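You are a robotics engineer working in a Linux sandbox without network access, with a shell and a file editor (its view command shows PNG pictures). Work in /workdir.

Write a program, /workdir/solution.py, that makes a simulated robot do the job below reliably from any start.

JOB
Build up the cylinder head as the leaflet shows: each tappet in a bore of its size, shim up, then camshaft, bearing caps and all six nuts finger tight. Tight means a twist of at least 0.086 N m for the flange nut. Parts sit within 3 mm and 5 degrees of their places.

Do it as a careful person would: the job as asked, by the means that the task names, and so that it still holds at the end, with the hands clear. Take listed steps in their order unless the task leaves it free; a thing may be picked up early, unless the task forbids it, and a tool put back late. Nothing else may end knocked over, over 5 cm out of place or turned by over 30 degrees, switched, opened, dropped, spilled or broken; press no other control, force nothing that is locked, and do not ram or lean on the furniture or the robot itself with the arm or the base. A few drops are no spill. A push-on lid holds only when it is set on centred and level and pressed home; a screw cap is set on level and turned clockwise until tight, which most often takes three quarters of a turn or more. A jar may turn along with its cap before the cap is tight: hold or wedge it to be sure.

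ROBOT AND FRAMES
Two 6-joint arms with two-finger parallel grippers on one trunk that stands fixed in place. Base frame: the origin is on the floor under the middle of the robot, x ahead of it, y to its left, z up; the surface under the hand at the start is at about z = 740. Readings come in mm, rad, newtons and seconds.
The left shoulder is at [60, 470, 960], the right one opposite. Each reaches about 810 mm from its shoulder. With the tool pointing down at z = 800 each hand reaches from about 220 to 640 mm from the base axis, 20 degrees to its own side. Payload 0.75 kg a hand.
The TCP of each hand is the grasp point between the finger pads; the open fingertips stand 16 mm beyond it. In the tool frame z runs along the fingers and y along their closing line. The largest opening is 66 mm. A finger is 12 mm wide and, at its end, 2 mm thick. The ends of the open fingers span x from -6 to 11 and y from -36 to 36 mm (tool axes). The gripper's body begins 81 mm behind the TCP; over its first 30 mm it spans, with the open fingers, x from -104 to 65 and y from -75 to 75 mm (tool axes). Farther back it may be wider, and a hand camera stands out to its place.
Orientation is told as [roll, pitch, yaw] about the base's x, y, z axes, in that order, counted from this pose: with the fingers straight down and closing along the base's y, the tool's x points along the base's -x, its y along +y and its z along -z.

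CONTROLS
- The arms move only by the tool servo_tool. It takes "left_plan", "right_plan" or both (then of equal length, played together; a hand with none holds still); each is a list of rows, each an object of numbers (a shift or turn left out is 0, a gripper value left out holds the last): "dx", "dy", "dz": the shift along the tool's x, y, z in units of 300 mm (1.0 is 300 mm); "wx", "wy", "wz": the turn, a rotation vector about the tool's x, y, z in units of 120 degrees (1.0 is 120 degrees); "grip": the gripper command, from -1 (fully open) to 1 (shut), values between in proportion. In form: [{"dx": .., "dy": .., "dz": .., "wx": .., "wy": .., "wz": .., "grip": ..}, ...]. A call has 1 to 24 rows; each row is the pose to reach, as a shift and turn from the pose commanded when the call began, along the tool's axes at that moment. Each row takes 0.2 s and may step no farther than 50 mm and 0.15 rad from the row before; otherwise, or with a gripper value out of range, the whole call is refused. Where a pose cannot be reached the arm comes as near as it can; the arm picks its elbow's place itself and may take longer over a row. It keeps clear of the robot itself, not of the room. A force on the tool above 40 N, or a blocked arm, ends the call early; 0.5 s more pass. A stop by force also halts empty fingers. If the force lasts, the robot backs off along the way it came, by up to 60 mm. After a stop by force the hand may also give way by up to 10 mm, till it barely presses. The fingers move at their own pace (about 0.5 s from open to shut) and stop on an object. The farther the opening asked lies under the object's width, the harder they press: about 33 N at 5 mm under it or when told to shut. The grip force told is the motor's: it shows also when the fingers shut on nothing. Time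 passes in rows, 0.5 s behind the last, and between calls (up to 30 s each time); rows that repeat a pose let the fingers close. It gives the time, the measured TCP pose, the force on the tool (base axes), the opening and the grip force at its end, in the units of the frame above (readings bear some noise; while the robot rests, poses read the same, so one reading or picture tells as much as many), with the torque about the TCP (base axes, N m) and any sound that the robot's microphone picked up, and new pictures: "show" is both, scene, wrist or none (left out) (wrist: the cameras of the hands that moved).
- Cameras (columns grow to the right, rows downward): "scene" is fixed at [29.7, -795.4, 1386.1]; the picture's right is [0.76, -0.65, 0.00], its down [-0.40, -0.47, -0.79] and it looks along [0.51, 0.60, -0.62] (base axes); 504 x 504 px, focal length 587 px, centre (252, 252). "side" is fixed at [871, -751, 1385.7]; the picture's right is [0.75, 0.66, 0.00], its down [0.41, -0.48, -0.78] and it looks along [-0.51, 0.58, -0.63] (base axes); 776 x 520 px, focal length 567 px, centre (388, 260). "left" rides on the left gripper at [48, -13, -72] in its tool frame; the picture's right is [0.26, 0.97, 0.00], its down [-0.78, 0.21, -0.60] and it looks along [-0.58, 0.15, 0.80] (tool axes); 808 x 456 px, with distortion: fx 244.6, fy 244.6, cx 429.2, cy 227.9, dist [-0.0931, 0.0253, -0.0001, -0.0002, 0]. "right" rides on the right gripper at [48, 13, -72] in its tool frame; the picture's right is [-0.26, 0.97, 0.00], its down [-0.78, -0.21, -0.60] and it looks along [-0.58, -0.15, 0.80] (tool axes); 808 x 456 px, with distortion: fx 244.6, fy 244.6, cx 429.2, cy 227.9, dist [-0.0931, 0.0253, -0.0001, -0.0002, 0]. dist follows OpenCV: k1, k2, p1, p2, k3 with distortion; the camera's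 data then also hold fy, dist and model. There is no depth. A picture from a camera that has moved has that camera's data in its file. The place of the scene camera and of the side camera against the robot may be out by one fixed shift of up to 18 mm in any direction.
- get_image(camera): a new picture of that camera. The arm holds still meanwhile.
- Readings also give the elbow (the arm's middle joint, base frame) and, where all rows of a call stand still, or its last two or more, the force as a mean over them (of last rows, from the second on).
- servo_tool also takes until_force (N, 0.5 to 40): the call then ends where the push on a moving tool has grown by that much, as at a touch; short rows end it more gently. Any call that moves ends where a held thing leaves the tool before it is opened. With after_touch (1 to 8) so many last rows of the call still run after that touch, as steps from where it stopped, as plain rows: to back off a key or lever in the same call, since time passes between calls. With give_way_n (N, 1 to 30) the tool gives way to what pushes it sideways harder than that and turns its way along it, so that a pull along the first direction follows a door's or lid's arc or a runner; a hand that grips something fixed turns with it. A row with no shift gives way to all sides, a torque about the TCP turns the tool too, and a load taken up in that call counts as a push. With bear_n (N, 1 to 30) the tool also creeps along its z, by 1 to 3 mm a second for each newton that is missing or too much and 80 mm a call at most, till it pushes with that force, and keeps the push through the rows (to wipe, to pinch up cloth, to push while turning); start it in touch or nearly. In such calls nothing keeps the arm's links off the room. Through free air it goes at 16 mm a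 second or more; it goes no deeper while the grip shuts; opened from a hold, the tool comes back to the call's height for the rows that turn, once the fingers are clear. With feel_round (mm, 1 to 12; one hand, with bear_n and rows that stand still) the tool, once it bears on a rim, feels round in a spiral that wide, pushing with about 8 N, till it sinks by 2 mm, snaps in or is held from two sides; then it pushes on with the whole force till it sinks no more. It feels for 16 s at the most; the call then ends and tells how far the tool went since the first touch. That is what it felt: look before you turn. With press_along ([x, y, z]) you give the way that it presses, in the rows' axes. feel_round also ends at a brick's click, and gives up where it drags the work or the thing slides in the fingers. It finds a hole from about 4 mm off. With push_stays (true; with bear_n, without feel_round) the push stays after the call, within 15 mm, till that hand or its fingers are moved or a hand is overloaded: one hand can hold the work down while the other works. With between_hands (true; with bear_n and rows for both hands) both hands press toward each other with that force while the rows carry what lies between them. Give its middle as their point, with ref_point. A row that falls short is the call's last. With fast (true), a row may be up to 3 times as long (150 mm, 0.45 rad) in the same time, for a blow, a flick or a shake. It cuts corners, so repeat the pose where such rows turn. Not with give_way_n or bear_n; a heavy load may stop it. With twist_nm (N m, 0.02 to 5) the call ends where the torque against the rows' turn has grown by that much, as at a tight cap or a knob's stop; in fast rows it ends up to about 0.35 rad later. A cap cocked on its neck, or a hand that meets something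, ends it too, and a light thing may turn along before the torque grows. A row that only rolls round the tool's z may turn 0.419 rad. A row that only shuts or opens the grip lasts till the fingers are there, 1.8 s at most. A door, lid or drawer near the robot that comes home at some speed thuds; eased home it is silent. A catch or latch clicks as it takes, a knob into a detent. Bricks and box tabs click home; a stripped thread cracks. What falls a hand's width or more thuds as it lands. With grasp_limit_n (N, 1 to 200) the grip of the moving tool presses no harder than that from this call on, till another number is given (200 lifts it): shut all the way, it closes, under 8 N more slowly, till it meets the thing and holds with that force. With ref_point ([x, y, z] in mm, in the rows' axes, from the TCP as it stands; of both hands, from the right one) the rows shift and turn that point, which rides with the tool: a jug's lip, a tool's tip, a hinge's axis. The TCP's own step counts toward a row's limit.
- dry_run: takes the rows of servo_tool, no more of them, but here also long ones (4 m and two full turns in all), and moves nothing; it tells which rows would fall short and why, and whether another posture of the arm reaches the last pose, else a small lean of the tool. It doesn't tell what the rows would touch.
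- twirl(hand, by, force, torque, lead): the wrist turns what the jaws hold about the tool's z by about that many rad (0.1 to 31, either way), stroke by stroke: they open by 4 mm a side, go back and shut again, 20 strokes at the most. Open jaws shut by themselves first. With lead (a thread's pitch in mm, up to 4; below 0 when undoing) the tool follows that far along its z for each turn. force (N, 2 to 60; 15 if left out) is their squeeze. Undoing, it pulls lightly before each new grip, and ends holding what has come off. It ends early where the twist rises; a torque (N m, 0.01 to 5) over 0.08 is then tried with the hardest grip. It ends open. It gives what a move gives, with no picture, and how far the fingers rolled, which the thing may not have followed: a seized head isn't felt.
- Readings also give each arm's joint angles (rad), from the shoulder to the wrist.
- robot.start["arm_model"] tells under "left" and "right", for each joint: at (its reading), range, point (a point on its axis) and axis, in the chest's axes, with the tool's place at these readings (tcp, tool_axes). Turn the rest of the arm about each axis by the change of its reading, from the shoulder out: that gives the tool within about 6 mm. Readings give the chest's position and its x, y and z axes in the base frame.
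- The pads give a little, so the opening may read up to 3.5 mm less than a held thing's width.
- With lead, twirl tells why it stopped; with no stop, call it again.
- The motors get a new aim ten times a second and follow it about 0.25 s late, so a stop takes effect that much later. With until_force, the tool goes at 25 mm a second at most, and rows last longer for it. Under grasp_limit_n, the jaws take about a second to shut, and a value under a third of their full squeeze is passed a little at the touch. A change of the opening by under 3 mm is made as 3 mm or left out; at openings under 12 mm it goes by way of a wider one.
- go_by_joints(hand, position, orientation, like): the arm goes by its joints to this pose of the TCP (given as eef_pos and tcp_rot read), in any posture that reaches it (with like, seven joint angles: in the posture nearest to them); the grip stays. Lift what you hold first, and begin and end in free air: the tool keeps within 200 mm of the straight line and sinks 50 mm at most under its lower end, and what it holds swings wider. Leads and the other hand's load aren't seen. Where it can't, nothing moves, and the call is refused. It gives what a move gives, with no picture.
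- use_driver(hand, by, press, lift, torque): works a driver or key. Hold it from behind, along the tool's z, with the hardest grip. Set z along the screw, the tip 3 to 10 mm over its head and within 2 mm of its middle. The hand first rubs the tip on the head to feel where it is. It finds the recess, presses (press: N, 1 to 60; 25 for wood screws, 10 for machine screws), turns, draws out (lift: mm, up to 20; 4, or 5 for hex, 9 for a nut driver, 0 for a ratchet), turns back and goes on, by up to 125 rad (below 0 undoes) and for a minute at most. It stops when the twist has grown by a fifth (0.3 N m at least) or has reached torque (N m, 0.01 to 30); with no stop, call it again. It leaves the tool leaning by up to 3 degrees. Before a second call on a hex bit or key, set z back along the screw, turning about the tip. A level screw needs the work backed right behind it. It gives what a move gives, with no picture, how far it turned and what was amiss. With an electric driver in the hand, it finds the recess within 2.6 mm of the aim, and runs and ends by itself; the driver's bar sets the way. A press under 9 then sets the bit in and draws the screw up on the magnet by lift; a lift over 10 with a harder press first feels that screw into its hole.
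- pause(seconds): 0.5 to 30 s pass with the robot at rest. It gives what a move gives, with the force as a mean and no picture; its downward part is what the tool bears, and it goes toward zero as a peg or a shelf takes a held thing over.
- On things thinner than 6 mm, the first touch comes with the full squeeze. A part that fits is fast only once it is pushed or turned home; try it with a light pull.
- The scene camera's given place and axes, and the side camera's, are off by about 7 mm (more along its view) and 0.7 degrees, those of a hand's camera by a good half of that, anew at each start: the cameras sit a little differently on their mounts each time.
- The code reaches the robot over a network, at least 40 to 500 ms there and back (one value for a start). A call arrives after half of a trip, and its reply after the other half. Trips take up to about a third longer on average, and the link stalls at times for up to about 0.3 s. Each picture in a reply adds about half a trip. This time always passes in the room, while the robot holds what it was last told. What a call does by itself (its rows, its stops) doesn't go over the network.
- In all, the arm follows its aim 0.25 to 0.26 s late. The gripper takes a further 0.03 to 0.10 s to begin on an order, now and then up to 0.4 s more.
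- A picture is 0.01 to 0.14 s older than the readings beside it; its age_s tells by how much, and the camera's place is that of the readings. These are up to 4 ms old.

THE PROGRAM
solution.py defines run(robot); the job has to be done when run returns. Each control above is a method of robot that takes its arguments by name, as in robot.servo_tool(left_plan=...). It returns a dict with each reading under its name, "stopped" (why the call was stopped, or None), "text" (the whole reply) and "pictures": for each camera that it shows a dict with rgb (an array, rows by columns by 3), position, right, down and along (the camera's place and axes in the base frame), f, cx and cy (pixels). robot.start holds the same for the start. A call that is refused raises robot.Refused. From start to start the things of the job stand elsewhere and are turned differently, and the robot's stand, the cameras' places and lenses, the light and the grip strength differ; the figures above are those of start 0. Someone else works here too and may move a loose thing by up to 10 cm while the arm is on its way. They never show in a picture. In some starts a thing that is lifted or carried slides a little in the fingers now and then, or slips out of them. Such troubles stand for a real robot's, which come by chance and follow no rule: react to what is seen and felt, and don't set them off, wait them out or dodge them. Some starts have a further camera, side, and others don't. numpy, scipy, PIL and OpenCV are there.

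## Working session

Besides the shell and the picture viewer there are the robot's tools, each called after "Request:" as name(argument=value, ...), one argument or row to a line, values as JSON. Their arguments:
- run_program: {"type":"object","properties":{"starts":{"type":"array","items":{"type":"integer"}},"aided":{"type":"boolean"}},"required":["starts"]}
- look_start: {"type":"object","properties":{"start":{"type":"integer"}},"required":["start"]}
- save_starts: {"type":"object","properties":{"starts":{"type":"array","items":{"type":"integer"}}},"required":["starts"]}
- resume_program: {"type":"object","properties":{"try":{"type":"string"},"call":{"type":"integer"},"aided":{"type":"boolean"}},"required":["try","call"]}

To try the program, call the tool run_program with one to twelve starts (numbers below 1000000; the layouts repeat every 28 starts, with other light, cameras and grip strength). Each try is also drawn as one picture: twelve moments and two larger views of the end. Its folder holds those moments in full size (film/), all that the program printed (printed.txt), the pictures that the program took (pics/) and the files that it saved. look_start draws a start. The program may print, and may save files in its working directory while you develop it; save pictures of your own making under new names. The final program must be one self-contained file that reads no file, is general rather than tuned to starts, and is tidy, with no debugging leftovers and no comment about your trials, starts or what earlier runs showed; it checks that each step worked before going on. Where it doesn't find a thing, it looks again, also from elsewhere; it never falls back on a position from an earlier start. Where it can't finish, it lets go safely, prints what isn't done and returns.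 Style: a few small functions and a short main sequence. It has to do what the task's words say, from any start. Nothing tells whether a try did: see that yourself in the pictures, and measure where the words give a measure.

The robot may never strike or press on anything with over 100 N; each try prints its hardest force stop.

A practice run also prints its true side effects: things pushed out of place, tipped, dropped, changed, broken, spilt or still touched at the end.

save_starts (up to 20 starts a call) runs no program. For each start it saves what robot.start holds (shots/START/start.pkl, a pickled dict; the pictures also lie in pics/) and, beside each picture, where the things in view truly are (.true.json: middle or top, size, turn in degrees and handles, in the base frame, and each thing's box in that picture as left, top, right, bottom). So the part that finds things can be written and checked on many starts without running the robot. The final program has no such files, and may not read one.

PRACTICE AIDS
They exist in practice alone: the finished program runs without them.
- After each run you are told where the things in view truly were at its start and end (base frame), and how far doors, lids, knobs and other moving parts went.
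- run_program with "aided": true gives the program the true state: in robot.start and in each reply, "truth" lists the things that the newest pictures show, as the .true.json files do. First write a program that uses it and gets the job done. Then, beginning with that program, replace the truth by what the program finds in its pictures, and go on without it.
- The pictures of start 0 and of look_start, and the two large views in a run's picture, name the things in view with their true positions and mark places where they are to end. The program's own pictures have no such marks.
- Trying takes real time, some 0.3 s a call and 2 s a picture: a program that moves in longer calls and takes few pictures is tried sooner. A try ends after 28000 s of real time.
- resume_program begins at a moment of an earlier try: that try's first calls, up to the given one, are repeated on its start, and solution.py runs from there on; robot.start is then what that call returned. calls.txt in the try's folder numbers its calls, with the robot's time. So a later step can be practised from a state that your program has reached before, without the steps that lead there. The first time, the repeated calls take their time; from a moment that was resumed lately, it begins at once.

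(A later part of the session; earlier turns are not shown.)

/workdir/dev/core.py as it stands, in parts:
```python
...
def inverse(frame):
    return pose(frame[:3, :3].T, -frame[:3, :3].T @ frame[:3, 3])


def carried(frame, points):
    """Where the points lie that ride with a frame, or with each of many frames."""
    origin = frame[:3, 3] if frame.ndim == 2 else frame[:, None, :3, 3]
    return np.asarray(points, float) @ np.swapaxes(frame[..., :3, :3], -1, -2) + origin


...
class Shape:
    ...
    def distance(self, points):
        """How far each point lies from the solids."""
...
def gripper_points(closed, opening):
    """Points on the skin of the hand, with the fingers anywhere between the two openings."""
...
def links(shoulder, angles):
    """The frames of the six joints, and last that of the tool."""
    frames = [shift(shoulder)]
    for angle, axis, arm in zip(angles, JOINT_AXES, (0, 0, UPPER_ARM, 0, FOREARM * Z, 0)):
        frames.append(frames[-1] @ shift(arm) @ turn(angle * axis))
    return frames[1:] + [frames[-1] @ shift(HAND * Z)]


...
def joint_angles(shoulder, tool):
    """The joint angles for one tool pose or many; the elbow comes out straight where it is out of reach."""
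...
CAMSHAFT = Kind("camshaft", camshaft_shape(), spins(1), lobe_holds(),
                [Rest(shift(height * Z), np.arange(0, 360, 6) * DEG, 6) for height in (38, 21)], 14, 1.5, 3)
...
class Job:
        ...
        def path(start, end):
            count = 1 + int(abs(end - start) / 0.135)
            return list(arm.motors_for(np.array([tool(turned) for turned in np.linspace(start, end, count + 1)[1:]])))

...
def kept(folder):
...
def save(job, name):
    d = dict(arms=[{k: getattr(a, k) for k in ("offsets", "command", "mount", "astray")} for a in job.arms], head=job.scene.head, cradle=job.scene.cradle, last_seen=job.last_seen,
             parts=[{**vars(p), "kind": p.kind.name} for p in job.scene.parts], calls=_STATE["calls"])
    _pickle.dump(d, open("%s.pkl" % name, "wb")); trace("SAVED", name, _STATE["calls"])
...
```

```bash
cd /workdir; cat src/7_job.py; cat dev/y1.py dev/dbg.py dev/go.sh dev/build.py dev/tr.sh
```

```text
# ---------------------------------------------------------------- the job

BENCH_MIDDLE = np.array([500.0, -40.0, DECK])
STANDING, COCKED = [0.004, 0.004, 0.2, 8, 8, 2], [0.05, 0.05, 0.1, 2, 2, 4]
IN_HAND = [0.02, 0.03, 0.02, 2, 0.7, 2]
CAMSHAFT_WEIGHT, THREAD_PITCH = 4.5, 1.25


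def find_head(view, centre, span, yaws):
    frames = [upright(centre, yaw) for yaw in yaws]
    match = sweep(view, HEAD, frames, span, 6, [0.1, 0.1, 0.1, 40, 40, 40], 4)[0]
    trace("find_head", match[:2], match.frame[:3, 3]) #D
    return match.frame if match.share > 0.5 and match.count > 120 else None


def calibrate(arms):
    """Finds the head, and learns from it how the arms' readings err."""
    gauge = None
    for arm in arms:
        arm.jump(arm.parking)
        arm.find_mount()
    for arm in arms:
        for along in (0, 120, -120):
            arm.swing(arm.vantage(BENCH_MIDDLE + along * Y, 330))
            seen = find_head(arm.view(), BENCH_MIDDLE + along * Y, 200, np.arange(66, 115, 6) * DEG)
            if seen is not None:
                break
        else:
            raise Trouble("the cylinder head was not found")
        gauge = gauge or Gauge(arms, upright([*seen[:2, 3], DECK], heading(seen)))
        gauge.add(arm, seen)
        for along, distance, *angles in ((0, 230, 45, 0, 0), (60, 200, 35, 35, 0), (-60, 200, 35, -35, 0),
                                         (60, 210, 5, 0, 50), (-60, 210, 5, 0, -50)):
            arm.swing(arm.vantage(carried(gauge.head, [along, 0, 30]), distance, *np.radians(angles)))
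            seen = find_head(arm.view(), gauge.head[:3, 3], 24, [heading(gauge.head)])
            if seen is not None:
                trace("before", deviation(gauge.head, seen)) #D
                gauge.add(arm, seen)
        trace("offsets", np.degrees(arm.offsets), gauge.head[:3, 3], np.degrees(heading(gauge.head))) #D
        arm.swing(arm.parking)
    return gauge.head


class Job:
    def __init__(self, arms, head):
        self.arms, self.scene = arms, Scene(arms, head)
        beside = {LARGE.name: 330 * X, SMALL.name: 330 * X, CAMSHAFT.name: 165 * Y, CAP.name: -330 * X, NUT.name: -330 * X}
        self.last_seen = {name: carried(head, offset) for name, offset in beside.items()}

    # ------------------------------------------------------------ moving

    def park(self, arm):
        if length(arm.tool[:3, 3] - arm.parking[:3, 3]) > 60:
            self.cross(arm, arm.parking)

    def travel(self, arm, tool):
        self.park(self.arms[arm is self.arms[0]])
        self.cross(arm, tool)

    def cross(self, arm, tool):
        """Rises as far as the things on the way need, swings across and comes down to the pose."""
        points = gripper_points(arm.opening, arm.opening)
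        if arm.load:
            points = np.r_[points, carried(inverse(arm.grasp), arm.load.kind.shape.skin())]
        for height in range(780, 1060, 20):
            start, end = (arm.drawn_in(raised(frame, max(height - frame[2, 3], 0))) for frame in (arm.tool, tool))
            way = [start] + [links(arm.shoulder, motors + arm.offsets)[-1] for motors in arm.arc(start, end)]
            if self.scene.clearance(np.array(way), points, arm.load, 20).min() > 18:
                break
        trace("cross", arm.side, height, tool[:3, 3], level=1) #D
        if height > arm.tool[2, 3]:
            arm.slide(start, 12)
        arm.swing(end)
        if height > tool[2, 3]:
            arm.slide(tool, 10)

    def recover(self):
        """Gets the arms going again after a stop, and notes a part that has left the fingers."""
        for arm in self.arms:
            if arm.load and arm.opening < 6:
                self.forget(arm.load)
                arm.load, arm.weight = None, 0.0
            if arm.astray:
                arm.send([raised(arm.command, rise) for rise in range(8, 57, 8)])
                arm.jump(arm.drawn_in(raised(arm.tool, 20), EASY_REACH))

    # ------------------------------------------------------------ looking

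    def look(self, arm):
        view = arm.view()
        view.blinds += self.scene.things()
        return view

    def forget(self, part):
        trace("LOST", part.kind.name, part.frame[:3, 3]) #D
        self.scene.parts.remove(part)
        self.last_seen[part.kind.name] = part.frame[:3, 3]

    def survey(self, view, centre):
        """Adds the parts round this point that are not known yet."""
        if self.scene.cradle is None:
            frames = [upright([*centre[:2], PLATE], heading(self.scene.head) + yaw * DEG) for yaw in range(-24, 25, 4)]
            match = sweep(view, CRADLE, frames, 150, 4, STANDING, 3)[0]
            trace("cradle", match[:2], match.frame[:3, 3], np.degrees(heading(match.frame))) #D
            if match.share > 0.5 and match.count > 45:
                self.scene.cradle = match.frame
        for kind in KINDS:
            for rest in kind.rests:
                if not self.scene.missing(kind):
                    break
                frames = [upright([*centre[:2], BENCH + 2], yaw) @ rest.frame for yaw in rest.yaws]
                for match in sweep(view, kind.shape, frames, 150, rest.step, STANDING, 3 if kind is CAMSHAFT else 12):
                    if kind is CAMSHAFT:
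                        match = best(fit([(view, kind.shape)], match.frame @ turn(roll * DEG * X), [0.3, 0.03, 0.05, 8, 8, 3])
                                     for roll in range(0, 360, 40))
                        trace("camshaft?", match[:2], match.frame[:3, 3]) #D
                    known = any(length(match.frame[:3, 3] - part.frame[:3, 3]) < 15 for part in self.scene.parts)
                    sure = match.share > 0.55 and match.count > 130 if kind is CAMSHAFT else match.share > 0.78 and match.count > 34
                    if sure and not known and self.scene.missing(kind):
                        self.scene.parts.append(Part(kind, match.frame))
                        trace("found", kind.name, match[:2], to_six(match.frame) * [57, 57, 57, 1, 1, 1], versus(self.scene.parts[-1])) #D

    def search(self, kind):
        """Looks over the bench, from where the parts of this sort are likeliest, until all are known."""
        near = self.last_seen[kind.name]
        offsets = sorted(itertools.product(range(-220, 221, 110), range(-880, 881, 110)), key=lambda offset: length(np.array(offset)))
        for offset in offsets:
            centre = np.r_[near[:2] + offset, BENCH + 15]
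            if not self.scene.missing(kind):
                return
            if 230 < centre[0] < 760 and abs(centre[1]) < 600:
                arm = self.arms[int(centre[1] < 0)]
                self.travel(arm, arm.vantage(centre + 45 * unit((centre - arm.shoulder) * [1, 1, 0]), 250, 10 * DEG))
                view = self.look(arm)
                keep("survey", view, arm, self, centre=centre) #D
                self.survey(view, centre)

    def locate(self, arm, part):
        """Finds a standing part again, close to where it was last seen."""
        view, shape = self.look(arm), part.kind.shape
        spread = [0.05, 0.02, 0.05, 8, 8, 2] if part.kind is CAMSHAFT else STANDING
        match = best(sweep(view, shape, [part.frame], 9, 1.5, spread, 2) + [fit([(view, shape)], part.frame, spread)])
        trace("locate", match[:2], deviation(part.frame, match.frame)) #D
        keep("locate", view, arm, self, part=part, match=match) #D
        if match.share < (0.3 if part.kind is CAMSHAFT else 0.5) or match.count < 15:
            self.forget(part)
            raise Trouble(f"the {part.kind.name} is not where it was")
        part.frame = match.frame

    def check_load(self, view, arm):
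        """Finds how the part lies in the fingers."""
        part = arm.load
        pivot = arm.grasp @ shift(PAD)
        match = best(fit([(view, part.kind.shape)], raised(part.frame, -drop), IN_HAND, (8, 5, 3, 2, 2), pivot) for drop in (0, 3))
        trace("in hand", match[:2], deviation(part.frame @ pivot, match.frame @ pivot), "w", arm.opening) #D
        keep("hand", view, arm, self, part=part, match=match) #D
        if match.share > 0.3:
            part.frame, arm.grasp = match.frame, inverse(match.frame) @ arm.tool

    def drift(self, view, guess):
        """The small motion from where the head is known to be to where this picture has it."""
        match = fit([(view, HEAD)], guess @ self.scene.head, [0.01, 0.01, 0.01, 2, 2, 2], (6, 4, 3, 2, 2),
                    shift(carried(inverse(self.scene.head), view.camera[:3, 3] + 100 * view.camera[:3, 2])))
        trace("head", match[:2], deviation(self.scene.head, match.frame)) #D
        return match.frame @ inverse(self.scene.head) if match.count > 40 else guess

    # ------------------------------------------------------------ handling

    def take(self, arm, part, hold):
        spin = inverse(part.frame) @ self.scene.choose_pose(arm, part, [(part.frame, 0)], hold.tool, hold.width)
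        part.frame = part.frame @ spin
        arm.grip(min(hold.width + 30, 66))
        self.travel(arm, raised(part.frame @ hold.tool, 45))
        self.locate(arm, part)
        arm.grip(self.scene.widest(part.frame @ hold.tool, hold.width, part))
        arm.slide(raised(part.frame @ hold.tool, 10))
        self.locate(arm, part)
        goal = carried(part.frame @ hold.tool, PAD)
        arm.centre(goal, PAD, 1.0)
        arm.lower(goal, PAD)
        self.locate(arm, part)
        error = to_six(shift(-PAD) @ inverse(arm.tool) @ part.frame @ hold.tool @ shift(PAD))
        trace("grasp error", error * [57, 57, 57, 1, 1, 1], versus(part)) #D
        if length(error[3:]) > 4:
            raise Trouble(f"the fingers missed the {part.kind.name}")
        arm.grip(0, 3)
        trace("shut", arm.opening, hold.width) #D
        if not -3 < arm.opening - hold.width < 2.5:
            arm.let_go(hold.width + 8)
            raise Trouble(f"the fingers did not close on the {part.kind.name}")
        arm.grasp = hold.tool @ shift(PAD) @ inverse(from_six(error * [0, 1, 0, 1, 0, 1])) @ shift(-PAD)
        arm.load, arm.weight = part, CAMSHAFT_WEIGHT * (part.kind is CAMSHAFT)
        arm.slide(raised(arm.tool, 35))
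        self.check_load(self.look(arm), arm)

    def put(self, arm, goal, seat):
        """Sets the held part down in this pose and lets go; at a seat it first has to go in."""
        part, drift = arm.load, np.eye(4)
        guided, leeway = (part.kind.entry - part.kind.aim, part.kind.leeway) if seat else (0, 4)
        self.travel(arm, raised(goal @ arm.grasp, guided + 25))
        for aside in (0, 0, 1.2 * X, -1.2 * X, 1.2 * Y, -1.2 * Y):
            for close in (False, True):
                view = self.look(arm)
                self.check_load(view, arm)
                drift = self.drift(view, drift) if goal[2, 3] > PLATE + 20 else drift
                spot, point = (drift @ goal)[:3, 3] + aside, inverse(arm.grasp)[:3, 3]
                if not close:
                    arm.slide(shift(aside) @ raised(drift @ goal @ arm.grasp, guided + 8), 4)
                arm.centre(spot + (guided + 3) * Z, point, 0.4 if close and seat else 1.2)
            left = arm.lower(spot, point, guided)
            trace("lowered", float(left), deviation(drift @ goal, part.frame)) #D
            if left < leeway:
                arm.let_go(self.scene.widest(arm.tool, arm.opening + 1, part))
                arm.slide(raised(arm.tool, 35))
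                return drift
            arm.slide(raised(arm.tool, guided - left + 10), 4)
        raise Trouble(f"the {part.kind.name} would not go in")

    def inspect(self, arm, part, home, drift):
        """Looks at a part that was let go; gives how far over its home it sits, or None if it is not in line."""
        view = self.look(arm)
        drift = self.drift(view, drift)
        guesses = [part.frame] + [raised(drift @ home, height) for height in np.arange(0, part.kind.entry + 3, 3)]
        match = best(fit([(view, part.kind.shape)], guess, COCKED, (5, 3, 2, 2)) for guess in guesses)
        part.frame = inverse(drift) @ match.frame
        error = to_six(inverse(home) @ part.frame)
        trace("inspect", match[:2], error * [57, 57, 57, 1, 1, 1], versus(part)) #D
        keep("inspect", view, arm, self, part=part, match=match) #D
        if match.share < 0.3:
            self.forget(part)
            raise Trouble(f"the {part.kind.name} is gone")
        tilt = length(error[1:3] if part.kind is CAMSHAFT else error[:2])
        return part.frame[2, 3] - home[2, 3] if length(error[3:5]) < 2.5 and tilt < 5 * DEG else np.inf

    def transfer(self, part, seat):
        move = self.scene.plan(part, seat)
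        arm, kind = move.arm, part.kind
        trace("PLAN", kind.name, part.frame[:3, 3], arm.side, float(move.merit), "tilt", tilt_of(move.hold), "seat" if move.seat else move.goals[0][0][:3, 3]) #D
        self.take(arm, part, move.hold)
        goal = self.scene.choose_pose(arm, part, move.goals, move.hold.tool, move.hold.width)
        drift = self.put(arm, goal, move.seat)
        if not move.seat:
            part.frame = goal
            return
        home = self.scene.head @ seat.frame
        home = pose(goal[:3, :3] if kind in (CAMSHAFT, CAP, NUT) else home[:3, :3], home[:3, 3])
        part.seated = self.inspect(arm, part, home, drift) < (kind.entry - 2 if kind is NUT else 1.8)

    def set_down(self, arm):
        """Frees the hand of its part, at any place that will do."""
        part = arm.load
        places = [(part.origin, 0)] + [(frame, 0.2) for frame in self.scene.relays(part)]
        goal = self.scene.choose_pose(arm, part, places, arm.grasp, arm.opening + 1)
        self.put(arm, goal, None)

    def fill(self, seat):
        """Brings a part to its seat, however often it has to begin again."""
        kind, where = seat.kind, (self.scene.head @ seat.frame)[:3, 3]
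        for _ in range(12):
            try:
                self.recover()
                for arm in self.arms:
                    if arm.load:
                        self.set_down(arm)
                self.search(kind)
                loose = [part for part in self.scene.parts if part.kind is kind and not part.seated]
                if not loose:
                    break
                part = min(loose, key=lambda part: length(part.frame[:3, 3] - where))
                part.origin = part.frame
                self.transfer(part, seat)
                if part.seated:
                    return part
            except Trouble as trouble:
                trace("TROUBLE", trouble) #D
                self.troubled(trouble) #D
                continue
        raise Trouble(f"a {kind.name} is not in its place")

    def tighten(self, nut, seat):
        """Runs a nut down in strokes of a sixth of a turn, until it stays and forces the fingers apart."""
        arm, hold, first = self.scene.plan_strokes(nut)
        home = self.scene.head @ seat.frame
        height = np.clip(nut.frame[2, 3] - home[2, 3], 0, NUT.entry)
        angle = (first - heading(nut.frame)) % (60 * DEG)
        trace("TIGHTEN", arm.side, tilt_of(hold), np.degrees(first), np.degrees(angle), float(height)) #D

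        def tool(turned):
            return upright((drift @ home)[:3, 3] + height * Z, first - turned) @ hold.tool

        def path(start, end):
            count = 1 + int(abs(end - start) / 0.135)
            return list(arm.motors_for(np.array([tool(turned) for turned in np.linspace(start, end, count + 1)[1:]])))

        drift = np.eye(4)
        arm.grip(24)
        self.travel(arm, raised(tool(angle), 28))
        drift = self.drift(self.look(arm), drift)
        arm.slide(tool(angle), 4)
        arm.grip(0)
        arm.follow(np.array(path(angle, 60 * DEG)))
        for stroke in range(60):
            back = path(60 * DEG, 0)
            rows = [arm.motors_for(tool(60 * DEG))] * 2 + back + back[-1:] * 2
            openings = [None, 24] + [None] * (len(back) + 1) + [0]
            if height > 1.2:
                ahead = path(0, 60 * DEG)
                arm.follow(np.array(rows + ahead), openings + [None] * len(ahead))
                height -= THREAD_PITCH / 6
                continue
            arm.follow(np.array(rows), openings)
            widths = [arm.opening]
            for part in range(3):
                arm.follow(np.array(path(part * 20 * DEG, (part + 1) * 20 * DEG)))
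                widths.append(arm.opening)
                if widths[-1] > min(widths) + 0.7:
                    break
            trace("fine", stroke, widths) #D
            if widths[-1] > min(widths) + 0.7:
                break
            height = max(height - THREAD_PITCH / 6, 0)
        arm.let_go(24)
        arm.slide(raised(arm.tool, 30))
        nut.frame = upright((drift @ home)[:3, 3], heading(arm.tool))
        return self.inspect(arm, nut, nut.frame @ np.eye(4), np.eye(4))
def run(robot):
    robot=Spy(robot);arms=Arm(robot,'left'),Arm(robot,'right')
    job=Job(arms,calibrate(arms))
    try:
        for kind in KINDS: job.search(kind)
        save(job,'found')
        for i,seat in enumerate(SEATS[:LAST]):
            part=job.fill(seat);save(job,'seat%d'%i)
            if seat.kind is NUT: trace('height',job.tighten(part,seat));save(job,'tight%d'%i)
    except (Trouble,SystemExit) as t: trace('END',t)
LAST=2
import pickle as _pickle, time as _time, os as _os
np.set_printoptions(precision=2, suppress=True, linewidth=250)
_LOG = open("trace.txt", "w") if _os.path.exists("solution.py") and "runs" in _os.getcwd() else None
_STATE = dict(calls=0, t0=_time.time(), time=0, pics=0)
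def _plain(x):
    if isinstance(x, (float, np.floating)): return round(float(x), 2)
    if isinstance(x, np.integer): return int(x)
    if isinstance(x, np.ndarray): return "[" + " ".join("%g" % round(float(v), 1) for v in x.ravel()) + "]"
    if isinstance(x, (tuple, list)): return type(x)(_plain(v) for v in x) if type(x) in (tuple, list) else x
    return x
def trace(*a, level=0):
    if _LOG:
        print(f"[{_STATE['calls']} {_STATE['time']:.0f}s c{_time.process_time():.0f}]" + "  " * level, *[_plain(x) for x in a], file=_LOG, flush=True)
class Spy:
    def __init__(s, robot): s.robot, s.start, s.Refused, s.truth = robot, robot.start, robot.Refused, robot.start.get("truth")
    def __getattr__(s, name):
        def call(**kw):
            r = getattr(s.robot, name)(**kw); _STATE["calls"] += 1; _STATE["time"] = r.get("time", _STATE["time"])
            if r.get("truth"): s.truth = _STATE["truth"] = r["truth"]
            if r.get("pictures"): _STATE["pics"] = _STATE["calls"]
            if any("reach" in k for k in r): trace("!! reach", [k for k in r if "reach" in k])
            if r.get("stopped"): trace("!! stopped", r["stopped"])
            if "sound" in r.get("text", "") or "heard" in r.get("text", ""): trace("!! sound", [l for l in r["text"].split("\n") if "sound" in l or "heard" in l])
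            return r
        return call
def deviation(a, b): return (to_six(inverse(a) @ b) * [57.3, 57.3, 57.3, 1, 1, 1]).round(1)
def tilt_of(h): return round(np.degrees(np.arctan2(-h.tool[2,0],-h.tool[2,2])))
def versus(part):
    c = carried(part.frame, (part.kind.shape.low + part.kind.shape.high) / 2)
    t = [t for t in _STATE.get("truth") or [] if t["name"] == part.kind.name]
    if not t: return ""
    t = min(t, key=lambda t: length(t["centre"] - c))
    return "TRUE %s yaw %s tilt %s off %s" % (t["centre"], t["yaw"], t["tilt"], (c - t["centre"]).round(1))
def keep(tag, view, arm, job, part=None, match=None, **more):
    d = dict(tag=tag, call=_STATE["calls"], jpg=cv2.imencode(".png", view.rgb)[1], camera=view.camera, focal=view.focal, centre=view.centre, lens=view.lens,
             tool=arm.tool, opening=arm.opening, side=arm.side, head=job.scene.head, cradle=job.scene.cradle, parts=[(KINDS.index(p.kind) if 0 else p.kind.name, p.frame) for p in job.scene.parts],
             kind=part and part.kind.name, guess=part and part.frame, frame=match and match.frame, truth=_STATE.get("truth"), more=more)
    with open("views.pkl", "ab") as f: _pickle.dump(d, f)
def kept(folder):
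    out = []
    with open(folder + "/views.pkl", "rb") as f:
        while True:
            try: d = _pickle.load(f)
            except EOFError: return out
            v = View(dict(rgb=cv2.imdecode(d["jpg"], 1), f=d["focal"][0], fy=d["focal"][1], cx=d["centre"][0] + .5, cy=d["centre"][1] + .5, dist=d["lens"]), d["camera"])
            if "tool" in d: v.blinds = [(finger_shape(d["opening"]), d["tool"])]
            if "parts" in d: v.blinds += [(HEAD, d["head"])] + [(KIND[n].shape, F) for n, F in d["parts"]]
            v.info = d; out.append(v)
def drawn(view, items, k=1, box=None):
    im = cv2.resize(view.rgb[..., ::-1], None, fx=k, fy=k, interpolation=cv2.INTER_CUBIC)
    for shape, frame in items:
        for p in view.edges(shape, frame)[1]:
            cv2.circle(im, tuple((((p + .5) * k - .5) * 16).round().astype(int).tolist()), 12 if k < 2 else 20, (255, 0, 255), -1, cv2.LINE_AA, 4)
    if box is not None:
        c = np.clip(view.pixels(np.array(box[0], float)), box[1], view.size - box[1]); x0, y0 = ((c - box[1]) * k).astype(int); n = int(2 * box[1] * k)
        im = im[y0:y0 + n, x0:x0 + n].copy()
    return im
KIND = {k.name: k for k in KINDS}
def save(job, name):
    d = dict(arms=[{k: getattr(a, k) for k in ("offsets", "command", "mount", "astray")} for a in job.arms], head=job.scene.head, cradle=job.scene.cradle, last_seen=job.last_seen,
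             parts=[{**vars(p), "kind": p.kind.name} for p in job.scene.parts], calls=_STATE["calls"])
    _pickle.dump(d, open("%s.pkl" % name, "wb")); trace("SAVED", name, _STATE["calls"])
def load(robot, path):
    d = _pickle.load(open(path, "rb"))
    robot.start.setdefault("pictures", {})
    for s in ("left", "right"): robot.start["pictures"].setdefault(s, dict(right=X, down=Y, along=Z, position=Z))
    arms = Arm(robot, "left"), Arm(robot, "right"); _STATE["calls"] = d["calls"]
    for a, v in zip(arms, d["arms"]): vars(a).update(v)
    job = Job(arms, d["head"]); job.scene.cradle = d["cradle"]; job.last_seen = d["last_seen"]
    for v in d["parts"]:
        p = Part(KIND[v["kind"]], v["frame"]); vars(p).update({**v, "kind": p.kind}); job.scene.parts.append(p)
    return job
def _troubled(job, trouble):
    _STATE["troubles"] = _STATE.get("troubles", 0) + 1
    r = job.arms[0].robot.get_image(camera="scene")
    if _STATE["troubles"] > _STATE.get("most", 6): raise SystemExit("too many troubles")
Job.troubled = _troubled
def things(truth, name):
    return sorted({tuple(t["centre"]): t for t in truth if name in t["name"]}.values(), key=lambda t: t["centre"])
cd /workdir; cat dev/lab.py dev/$1 > tmp/exp.py; python3 dev/build.py dev tmp/exp.py; python3 -m py_compile solution.py && echo built
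import sys,glob,re
# build.py final | dev [experiment.py]
mode=sys.argv[1]
src=''.join(open(f).read() for f in sorted(glob.glob('/workdir/src/[0-9]*.py')))
if mode=='final':
    src=''.join(l for l in src.splitlines(True) if not l.rstrip().endswith('#D'))
    src=re.sub(r'\n{4,}','\n\n\n',src).rstrip()+'\n'
    open('/workdir/solution.py','w').write(src)
else:
    src+='\n'+open('/workdir/dev/dbg.py').read()
    open('/workdir/dev/core.py','w').write(src)
    if len(sys.argv)>2: open('/workdir/solution.py','w').write(src+'\n'+open(sys.argv[2]).read())
cut -c1-${3:-170} /workdir/runs/$1*/trace.txt | sed 's/^\[\([0-9]*\) [^]]*\]/\1/' | grep -Ev "${2:-send|settle}"
```

View /workdir/start0/pics/000_scene.png

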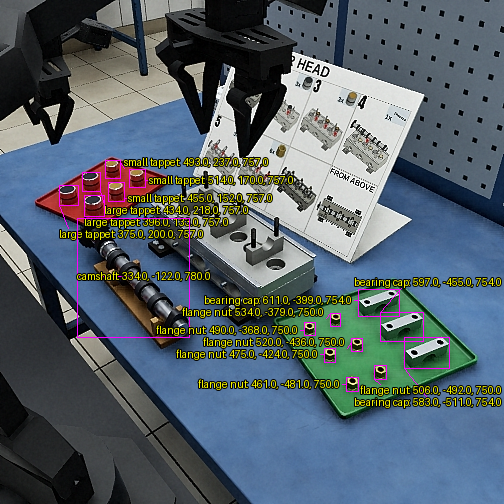

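```bash
cd /workdir; ls runs | tail -12; ls runs/021*; sh dev/tr.sh 021 "send|before|find_head|cross" 170 | head -120; cat dev/lab.py; cat dev/p1.py
```

```text
012_start0
012_start24
012_start27
013_start24
014_start24
015_start24
016_start24
017_start24
018_start24
019_start24
020_start24
021_start24
calls.txt
film
film.png
found.pkl
pics
printed.txt
seat0.pkl
seat1.pkl
solution.py
trace.txt
views.pkl
5 mount left [-0 0 0 7.7 -3.2 -0.7] (214, 0.96)
10 mount right [0 0 0 0.1 0.4 -1.3] (220, 0.98)
22 offsets [0 0.2 0 1 -0.8 4.1] [456.4 -156.6 812.1] 90.15
35 offsets [0.3 0.1 -0 -0.4 -1 -0.5] [453 -159.4 811.5] 89.91
38 cradle (35, 0.47) [541.5 168.8 751.1] 101.59
38 found large tappet (72, 1.0) [-0 0 0 402.5 134.2 741.2] TRUE [400.0, 133.0, 757.0] yaw -78.0 tilt 0 off [ 2.5  1.2 -2.3]
38 found large tappet (72, 1.0) [-0 0 0 449.2 215.6 741.3] TRUE [446.0, 215.0, 757.0] yaw -78.0 tilt 0 off [ 3.2  0.6 -2.2]
38 found small tappet (72, 1.0) [0 0 0 510.6 228.3 740.4] TRUE [507.0, 227.0, 757.0] yaw -78.0 tilt 0 off [ 3.6  1.3 -3.1]
38 found small tappet (72, 1.0) [0 -0 0 524.7 159.3 740.6] TRUE [521.0, 159.0, 757.0] yaw -78.0 tilt 0 off [ 3.7  0.3 -2.9]
38 found small tappet (72, 1.0) [0 0 0 463.8 146.4 739.8] TRUE [461.0, 146.0, 757.0] yaw -78.0 tilt 0 off [ 2.8  0.4 -3.7]
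38 camshaft? (24, 0.11) [522.8 196 781.6]
38 camshaft? (16, 0.16) [492.2 18.6 780.3]
38 camshaft? (13, 0.08) [458.5 54.4 781.2]
38 camshaft? (22, 0.13) [561.7 250.2 758.4]
38 camshaft? (12, 0.09) [473.3 47.7 761.1]
38 camshaft? (17, 0.13) [488.8 47.7 759.5]
40 cradle (34, 0.52) [381.8 135.6 751] 101.7
40 found large tappet (72, 1.0) [-0 -0 0 390.1 202.9 741.9] TRUE [386.0, 202.0, 757.0] yaw -78.0 tilt 0 off [ 4.1  0.9 -1.6]
40 camshaft? (42, 0.17) [412.6 101.6 778.2]
40 camshaft? (28, 0.15) [452 176.3 778.2]
40 camshaft? (25, 0.12) [451.5 45.7 771.4]
40 camshaft? (38, 0.23) [473.8 150.3 755.8]
40 camshaft? (20, 0.12) [471.7 213.2 758.7]
40 camshaft? (21, 0.2) [357.3 22 759.3]
43 cradle (49, 0.86) [282.4 -174.7 752.6] 77.29
43 camshaft? (154, 0.69) [283.3 -172.7 779]
43 found camshaft (154, 0.69) [0 0.6 76.9 283.3 -172.7 779] TRUE [284.0, -154.0, 780.0] yaw -103.0 tilt 0 off [ 3.8  1.  -1.2]
43 camshaft? (143, 0.52) [304.1 -82.6 778]
43 camshaft? (30, 0.23) [411.9 -36.1 785.2]
45 found bearing cap (88, 1.0) [-0 -0 84.4 506.4 -503.2 743] TRUE [503.0, -505.0, 754.0] yaw -95.0 tilt 0 off [ 3.4  1.8 -1. ]
45 found bearing cap (88, 1.0) [-0 -0 84.4 516.9 -387.6 743.3] TRUE [513.0, -390.0, 754.0] yaw -95.0 tilt 0 off [ 3.9  2.4 -0.7]
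45 found bearing cap (88, 1.0) [-0 -0 84.6 511.7 -445.4 743] TRUE [508.0, -447.0, 754.0] yaw -95.0 tilt 0 off [ 3.7  1.6 -1. ]
45 found flange nut (60, 1.0) [0 0 24.3 428.1 -496.1 742.1] TRUE [424.0, -498.0, 750.0] yaw -95.0 tilt 0 off [ 4.1  1.9 -1.9]
45 found flange nut (59, 0.98) [0 -0 24.2 438.6 -380.1 742.6] TRUE [434.0, -383.0, 750.0] yaw -95.0 tilt 0 off [ 4.6  2.9 -1.4]
45 found flange nut (58, 0.97) [0 -0 24.2 433.2 -438.2 742.8] TRUE [429.0, -440.0, 750.0] yaw -95.0 tilt 0 off [ 4.2  1.8 -1.2]
49 found flange nut (60, 1.0) [0 -0 23.1 394 -376.3 742.2] TRUE [388.0, -379.0, 750.0] yaw -95.0 tilt 0 off [ 6.   2.7 -1.8]
49 found flange nut (60, 1.0) [-0 -0 22.6 389 -434.4 741.8] TRUE [383.0, -436.0, 750.0] yaw -95.0 tilt 0 off [ 6.   1.6 -2.2]
49 found flange nut (60, 1.0) [-0 -0 22.6 383.1 -492.8 742.4] TRUE [378.0, -494.0, 750.0] yaw -95.0 tilt 0 off [ 5.1  1.2 -1.6]
49 SAVED found 49
49 PLAN large tappet [402.5 134.2 741.2] right 1.18 tilt -40 seat
54 locate (72, 1.0) [-0 -0 0 0.7 0.7 -0.9]
57 locate (72, 1.0) [-0 -0 -0 -0 0.2 0.2]
57   centre [-0.1 -2.6 -14.4]
58   centre [0.1 -2.4 -13.6]
59   centre [1.3 -1.6 -12.1]
60   centre [1.1 -1.3 -11.8]
61   centre [0.7 0.5 -10.1]
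62   lower [1.4 -0.8 10.7] push 2.56
63   lower [1.7 -0.3 10.5] push 4.36
64   lower [0.4 0.5 9.3] push 5.21
65   lower [-1.2 0.7 7.9] push 2.61
66   lower [0.5 -0.2 7.2] push 3.91
67   lower [0.5 -0.2 6.1] push 4.77
68   lower [0.3 -1.2 2.2] push 2.39
69   lower [0.8 -0.5 0.3] push 1.19
70 locate (71, 0.99) [-0 0 -0 0 -0.2 -0.9]
70 grasp error [-0 -0.2 -0.3 -0.9 -1.2 0.8] TRUE [400.0, 133.0, 757.0] yaw -78.0 tilt 0 off [ 2.7  0.3 -3.8]
71 shut 31.7 32.5
73 in hand (70, 1.0) [0.1 -0.2 0.1 0.1 -0.2 -0.1] w 31.7
78 in hand (63, 0.9) [0.1 -0.3 0.1 0.1 -0 0] w 31.7
78 head (280, 0.89) [-0 0 -0 -0.8 0.3 0.3]
79   centre [0.2 0.2 -3.4]
80 in hand (68, 0.97) [-0 -0.2 -0 0 0 -0.2] w 31.7
80 head (248, 0.87) [-0.1 0 -0.1 -1 0 -0]
80   centre [0.5 -0.2 -3.9]
81   centre [-1.3 -1.3 -2.3]
82   centre [-0.4 -0.6 0.7]
83   centre [-0 -0.2 1]
84   lower [0.1 -0 7] push 0.0
85   lower [-0 0.1 4.3] push 0.0
86   lower [-0.1 -0.1 2.4] push 0.0
87   lower [-0.1 0.1 0.6] push 0.0
88   lower [-0.2 -0.1 -0.6] push 0.0
88 lowered -0.55 [-0.1 -0.5 -0 -0 0.2 -0.6]
91 head (308, 0.86) [-0 0.1 0 -0.8 0.1 -0.5]
91 inspect (72, 1.0) [0.3 -0.5 24.8 -0.2 -0.1 -0.6] TRUE [450.0, -226.0, 811.0] yaw 167.0 tilt 0 off [ 3.1  0.4 -1.9]
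91 SAVED seat0 91
91 PLAN large tappet [390.1 202.9 741.9] left 0.92 tilt 45 seat
96 locate (70, 0.97) [-0 -0 -0 2 -2.9 0.6]
99 locate (70, 0.97) [-0 -0.1 -0 0.4 0.1 0.3]
99   centre [-0.8 -0.9 -9.5]
100   centre [0.7 -0.5 -6.1]
101   lower [2.7 -0 3.9] push 0.0
102   lower [0.8 -0.3 1.3] push 0.0
103   lower [0.5 0.2 0] push 0.0
104 locate (57, 0.79) [-0 -0.1 -0 -0.4 -0.1 0]
104 grasp error [0.2 -0.5 -0.3 0.1 -0.5 -0.1] TRUE [386.0, 202.0, 757.0] yaw -78.0 tilt 0 off [ 0.8 -0.2 -0.6]
105 shut 31.7 32.5
107 in hand (64, 0.91) [0.4 -0.3 -0.4 -0.3 -0.1 0.6] w 31.7
111 in hand (47, 0.67) [0.2 -0.6 -0.2 0.1 0 -0.2] w 31.7
111 head (135, 0.67) [0.2 0 -0.2 -0.3 1.3 0.4]
112   centre [-0.5 -1 -1.7]
113 in hand (48, 0.71) [0.2 -1.5 -0.2 -0.2 -0 0.6] w 31.7
113 head (122, 0.65) [-0 0.1 -0.1 -0.7 1.3 0.5]
113   centre [-0.9 -0.2 -1.4]
114   centre [0.2 -1.1 2]
115   centre [-0.2 0.2 4.1]
116   lower [0 -1 3] push 0.0
117   lower [-0.1 -1.1 3] push 2.01
118   lower [-0.2 -1.2 2.8] push 3.81
119   lower [-0.3 -1 2.1] push 5.12
120   lower [-0.5 -1 -0.3] push 2.56
120 lowered -0.26 [-0.5 -1.6 -0.1 0.7 -0.8 -0.3]
123 head (179, 0.73) [0.2 -0.2 0.3 0.2 1.4 -0.7]
123 inspect (66, 0.92) [0.7 -0.2 0 0.1 0.1 0.1] TRUE [450.0, -134.0, 811.0] yaw -38.0 tilt 0 off [ 3.1  0.8 -1.2]
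123 SAVED seat1 123
from core import *
import os,pickle,sys,time,core
lay=pickle.load(open('/workdir/tmp/layouts2.pkl','rb'))
class FA(Arm):
    def __init__(s,side):
        s.side=side;s.way=1 if side=='left' else -1;s.shoulder=np.array([60.,470*s.way,960]);s.offsets=np.zeros(6)
KINDS={k.name:k for k in (LARGE,SMALL,CAMSHAFT,CAP,NUT)}
def scene(s,dx=0):
    H,th=lay[s];H=upright([H[0,3]+dx,H[1,3],DECK],90*DEG if H.shape!=(4,4) else heading(H))
    S=Scene([FA('left'),FA('right')],H)
    for t in th:
        k=KINDS[t['name']]
        if k is CAMSHAFT:
            F=upright(t['centre'],np.radians(t['yaw']+180))@shift(-20.2*X)@turn(np.radians(t['tilt'])*X)
            S.cradle=upright([*F[:2,3],PLATE],heading(F)) if t['centre'][2]>775 else upright([H[0,3]-155,H[1,3],PLATE],90*DEG)
        else: F=upright([*t['centre'][:2],744],np.radians(t['yaw']))
        S.parts.append(Part(k,F))
    return S
def tilt(h): return np.degrees(np.arctan2(-h.tool[2,0],-h.tool[2,2]))
def skew(h): return np.degrees(np.arctan2(-h.tool[1,2],-h.tool[2,2]))
if __name__=='__main__':
  for s in map(int,sys.argv[1:]):
    S=scene(s);o=[];t0=time.time()
    for seat in SEATS[:int(os.environ.get('N',16))]:
        part=min((p for p in S.parts if p.kind is seat.kind and not p.seated),key=lambda p:p.frame[0,3]);txt=''
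        try:
            for k in range(3):
                m=S.plan(part,seat);txt+='%s%d'%(m.arm.side[0],round(tilt(m.hold)))
                if seat.kind in(LARGE,SMALL) and m.hold.cost>=.3 and any(m.hold is h for h in seat.kind.holds[23:]): txt+='^'
                if seat.kind is CAMSHAFT: txt+='s%d'%round(skew(m.hold))
                if m.seat and seat.kind in (LARGE,SMALL):
                    l=np.degrees(lean(S.choose_pose(m.arm,part,m.goals,m.hold.tool,m.hold.width)));txt+='/%d'%round(l) if l>1 else ''
                if m.seat: txt+=('(%.1f)'%m.merit if m.merit<.8 else '');break
                part.frame=m.goals[0][0];txt+='d' if part.frame[2,3]>800 else 'c'
        except Trouble: txt+='XXX'
        part.frame=S.head@seat.frame;part.seated=True
        if seat.kind is NUT:
            part.frame=raised(part.frame,7.5)
            try: a,h,az=S.plan_strokes(part);txt+='%s%d'%(a.side[0].upper(),round(tilt(h)))
            except Trouble: txt+='YYY'
            part.frame=raised(part.frame,-7.5)
        o.append(txt)
    print(s,S.head[:2,3].round(),' '.join(o),'%.0fs'%(time.time()-t0),flush=True)
```

View /workdir/runs/021_start24/film.png

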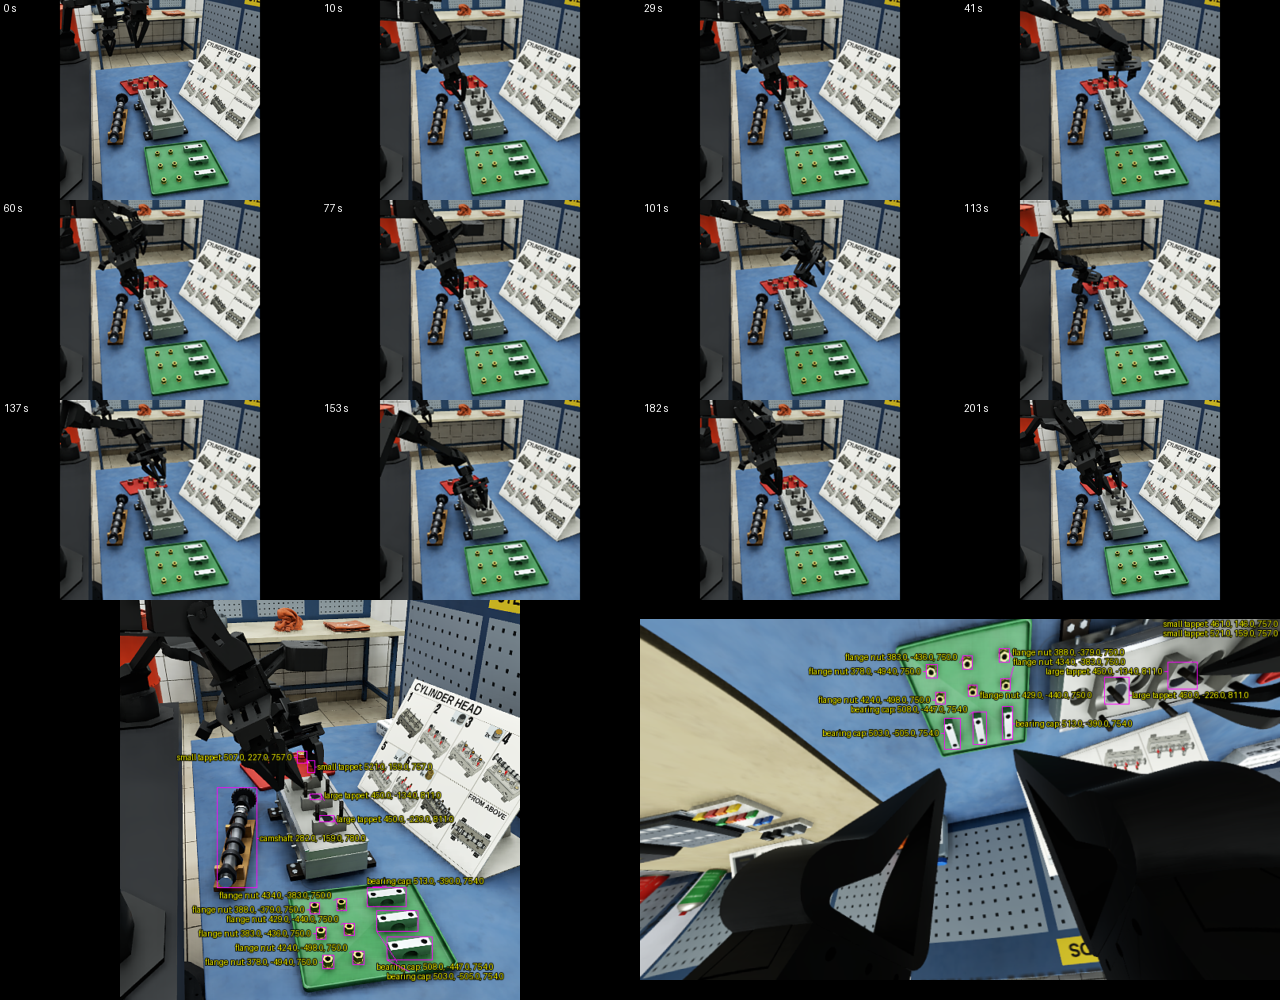

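```bash
cd /workdir; cat runs/021_start24/printed.txt | tail -30; ls runs/021_start24/film; sed -n 50,75p runs/021_start24/calls.txt | cut -c1-200; cat shots/0/pics/*scene.true.json | head -c 1500
```

```text
00_0s.png
01_10s.png
02_29s.png
03_41s.png
04_60s.png
05_77s.png
06_101s.png
07_113s.png
08_137s.png
09_153s.png
10_182s.png
11_201s.png
50 95.3 s servo_tool
51 100.9 s servo_tool
52 105.2 s servo_tool
53 107.2 s servo_tool
54 107.4 s get_image
55 108.6 s servo_tool
56 110.5 s servo_tool
57 110.7 s get_image
58 111.9 s servo_tool
59 113.0 s servo_tool
60 114.0 s servo_tool
61 115.1 s servo_tool
62 116.2 s servo_tool
63 117.2 s servo_tool
64 118.3 s servo_tool
65 119.3 s servo_tool
66 120.4 s servo_tool
67 121.5 s servo_tool
68 122.5 s servo_tool
69 123.6 s servo_tool
70 123.8 s get_image
71 125.4 s servo_tool
72 127.2 s servo_tool
73 127.4 s get_image
74 131.1 s servo_tool
75 136.6 s servo_tool
{"time_s": 0.0, "things": [{"name": "large tappet", "centre": [434.0, 218.0, 757.0], "size": [33.0, 33.0, 27.0], "yaw": -73.0, "tilt": 0, "foot_top_z": [744.0, 771.0], "box": [82, 172, 100, 191]}, {"name": "small tappet", "centre": [455.0, 152.0, 757.0], "size": [28.0, 28.0, 27.0], "yaw": -73.0, "tilt": 0, "foot_top_z": [744.0, 771.0], "box": [108, 182, 124, 201]}, {"name": "large tappet", "centre": [396.0, 133.0, 757.0], "size": [33.0, 33.0, 27.0], "yaw": -73.0, "tilt": 0, "foot_top_z": [744.0, 771.0], "box": [84, 195, 104, 216]}, {"name": "small tappet", "centre": [493.0, 237.0, 757.0], "size": [28.0, 28.0, 27.0], "yaw": -73.0, "tilt": 0, "foot_top_z": [744.0, 771.0], "box": [105, 160, 120, 178]}, {"name": "large tappet", "centre": [375.0, 200.0, 757.0], "size": [33.0, 33.0, 27.0], "yaw": -73.0, "tilt": 0, "foot_top_z": [744.0, 771.0], "box": [59, 185, 78, 205]}, {"name":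 "small tappet", "centre": [514.0, 170.0, 757.0], "size": [28.0, 28.0, 27.0], "yaw": -73.0, "tilt": 0, "foot_top_z": [744.0, 771.0], "box": [129, 169, 145, 187]}, {"name": "camshaft", "centre": [334.0, -122.0, 780.0], "size": [307.0, 58.0, 58.0], "yaw": -93.0, "tilt": 0, "foot_top_z": [751.0, 809.0], "box": [77, 218, 189, 337]}, {"name": "bearing cap", "centre": [611.0, -399.0, 754.0], "size": [16.0, 62.0, 20.0], "yaw": -104.0, "tilt": 0, "foot_top_z": [744.0, 764.0], "box": [358, 289, 399, 316]}, {"name": "bearing cap", "centre": [597.0, -455.0, 754.0], "size": [16.0, 62.0, 20.0], "yaw": -104.0, "tilt": 0,
```

```bash
cd /workdir/dev; python3 build.py dev; cat > /workdir/tmp/a.py <<'E'
import sys; sys.path.insert(0,'/workdir/dev')
from core import *
vs=kept('/workdir/runs/021_start24')
for v in vs:
    d=v.info
    if d['call'] in (57,70):
        T=d['tool'];cam=[F for n,F in d['parts'] if n=='camshaft'][0]
        P=gripper_points(32,48);S=carried(T,P);g=CAMSHAFT.shape.distance(carried(inverse(cam),S))
        print(d['call'],T[:3,3],T[:3,2],'min',g.min(),P[g.argmin()],S[g.argmin()])
        L=links(np.array([60,-470,960.]),joint_angles(np.array([60,-470,960.]),T))
        print([l[:3,3].round() for l in L])
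        print('sprocket in tool',carried(inverse(T)@cam,[[162,0,28],[162,0,0],[173,0,0]]))
E
python3 /workdir/tmp/a.py; python3 - <<'E'
from PIL import Image
a=Image.open('/workdir/runs/021_start24/film/07_113s.png');print(a.size)
a.crop((0,120,300,380)).resize((1050,910),Image.LANCZOS).save('/workdir/tmp/z.png')
E
```

```text
57 [396.04 127.48 784.64] [ 0.42  0.5  -0.76] min 7.159867707631148 [-124.   24. -125.] [301.41 -22.26 798.77]
[array([  60., -470.,  960.]), array([  60., -470.,  960.]), array([ 190., -214., 1065.]), array([ 190., -214., 1065.]), array([313.,  27., 936.]), array([313.,  27., 936.]), array([396., 127., 785.])]
sprocket in tool [[-106.2    32.59 -118.97]
 [-124.63   32.72  -97.88]
 [-117.29   27.66  -91.44]]
70 [396.8 124.5 770.6] [ 0.41  0.49 -0.76] min 2.85709609896048 [-124.    8. -125.] [289.64 -14.57 786.13]
[array([  60., -470.,  960.]), array([  60., -470.,  960.]), array([ 192., -212., 1059.]), array([ 192., -212., 1059.]), array([314.,  26., 923.]), array([314.,  26., 923.]), array([397., 125., 771.])]
sprocket in tool [[ -96.65   30.47 -127.65]
 [-114.92   30.52 -106.44]
 [-107.53   25.44 -100.06]]
(640, 400)
```

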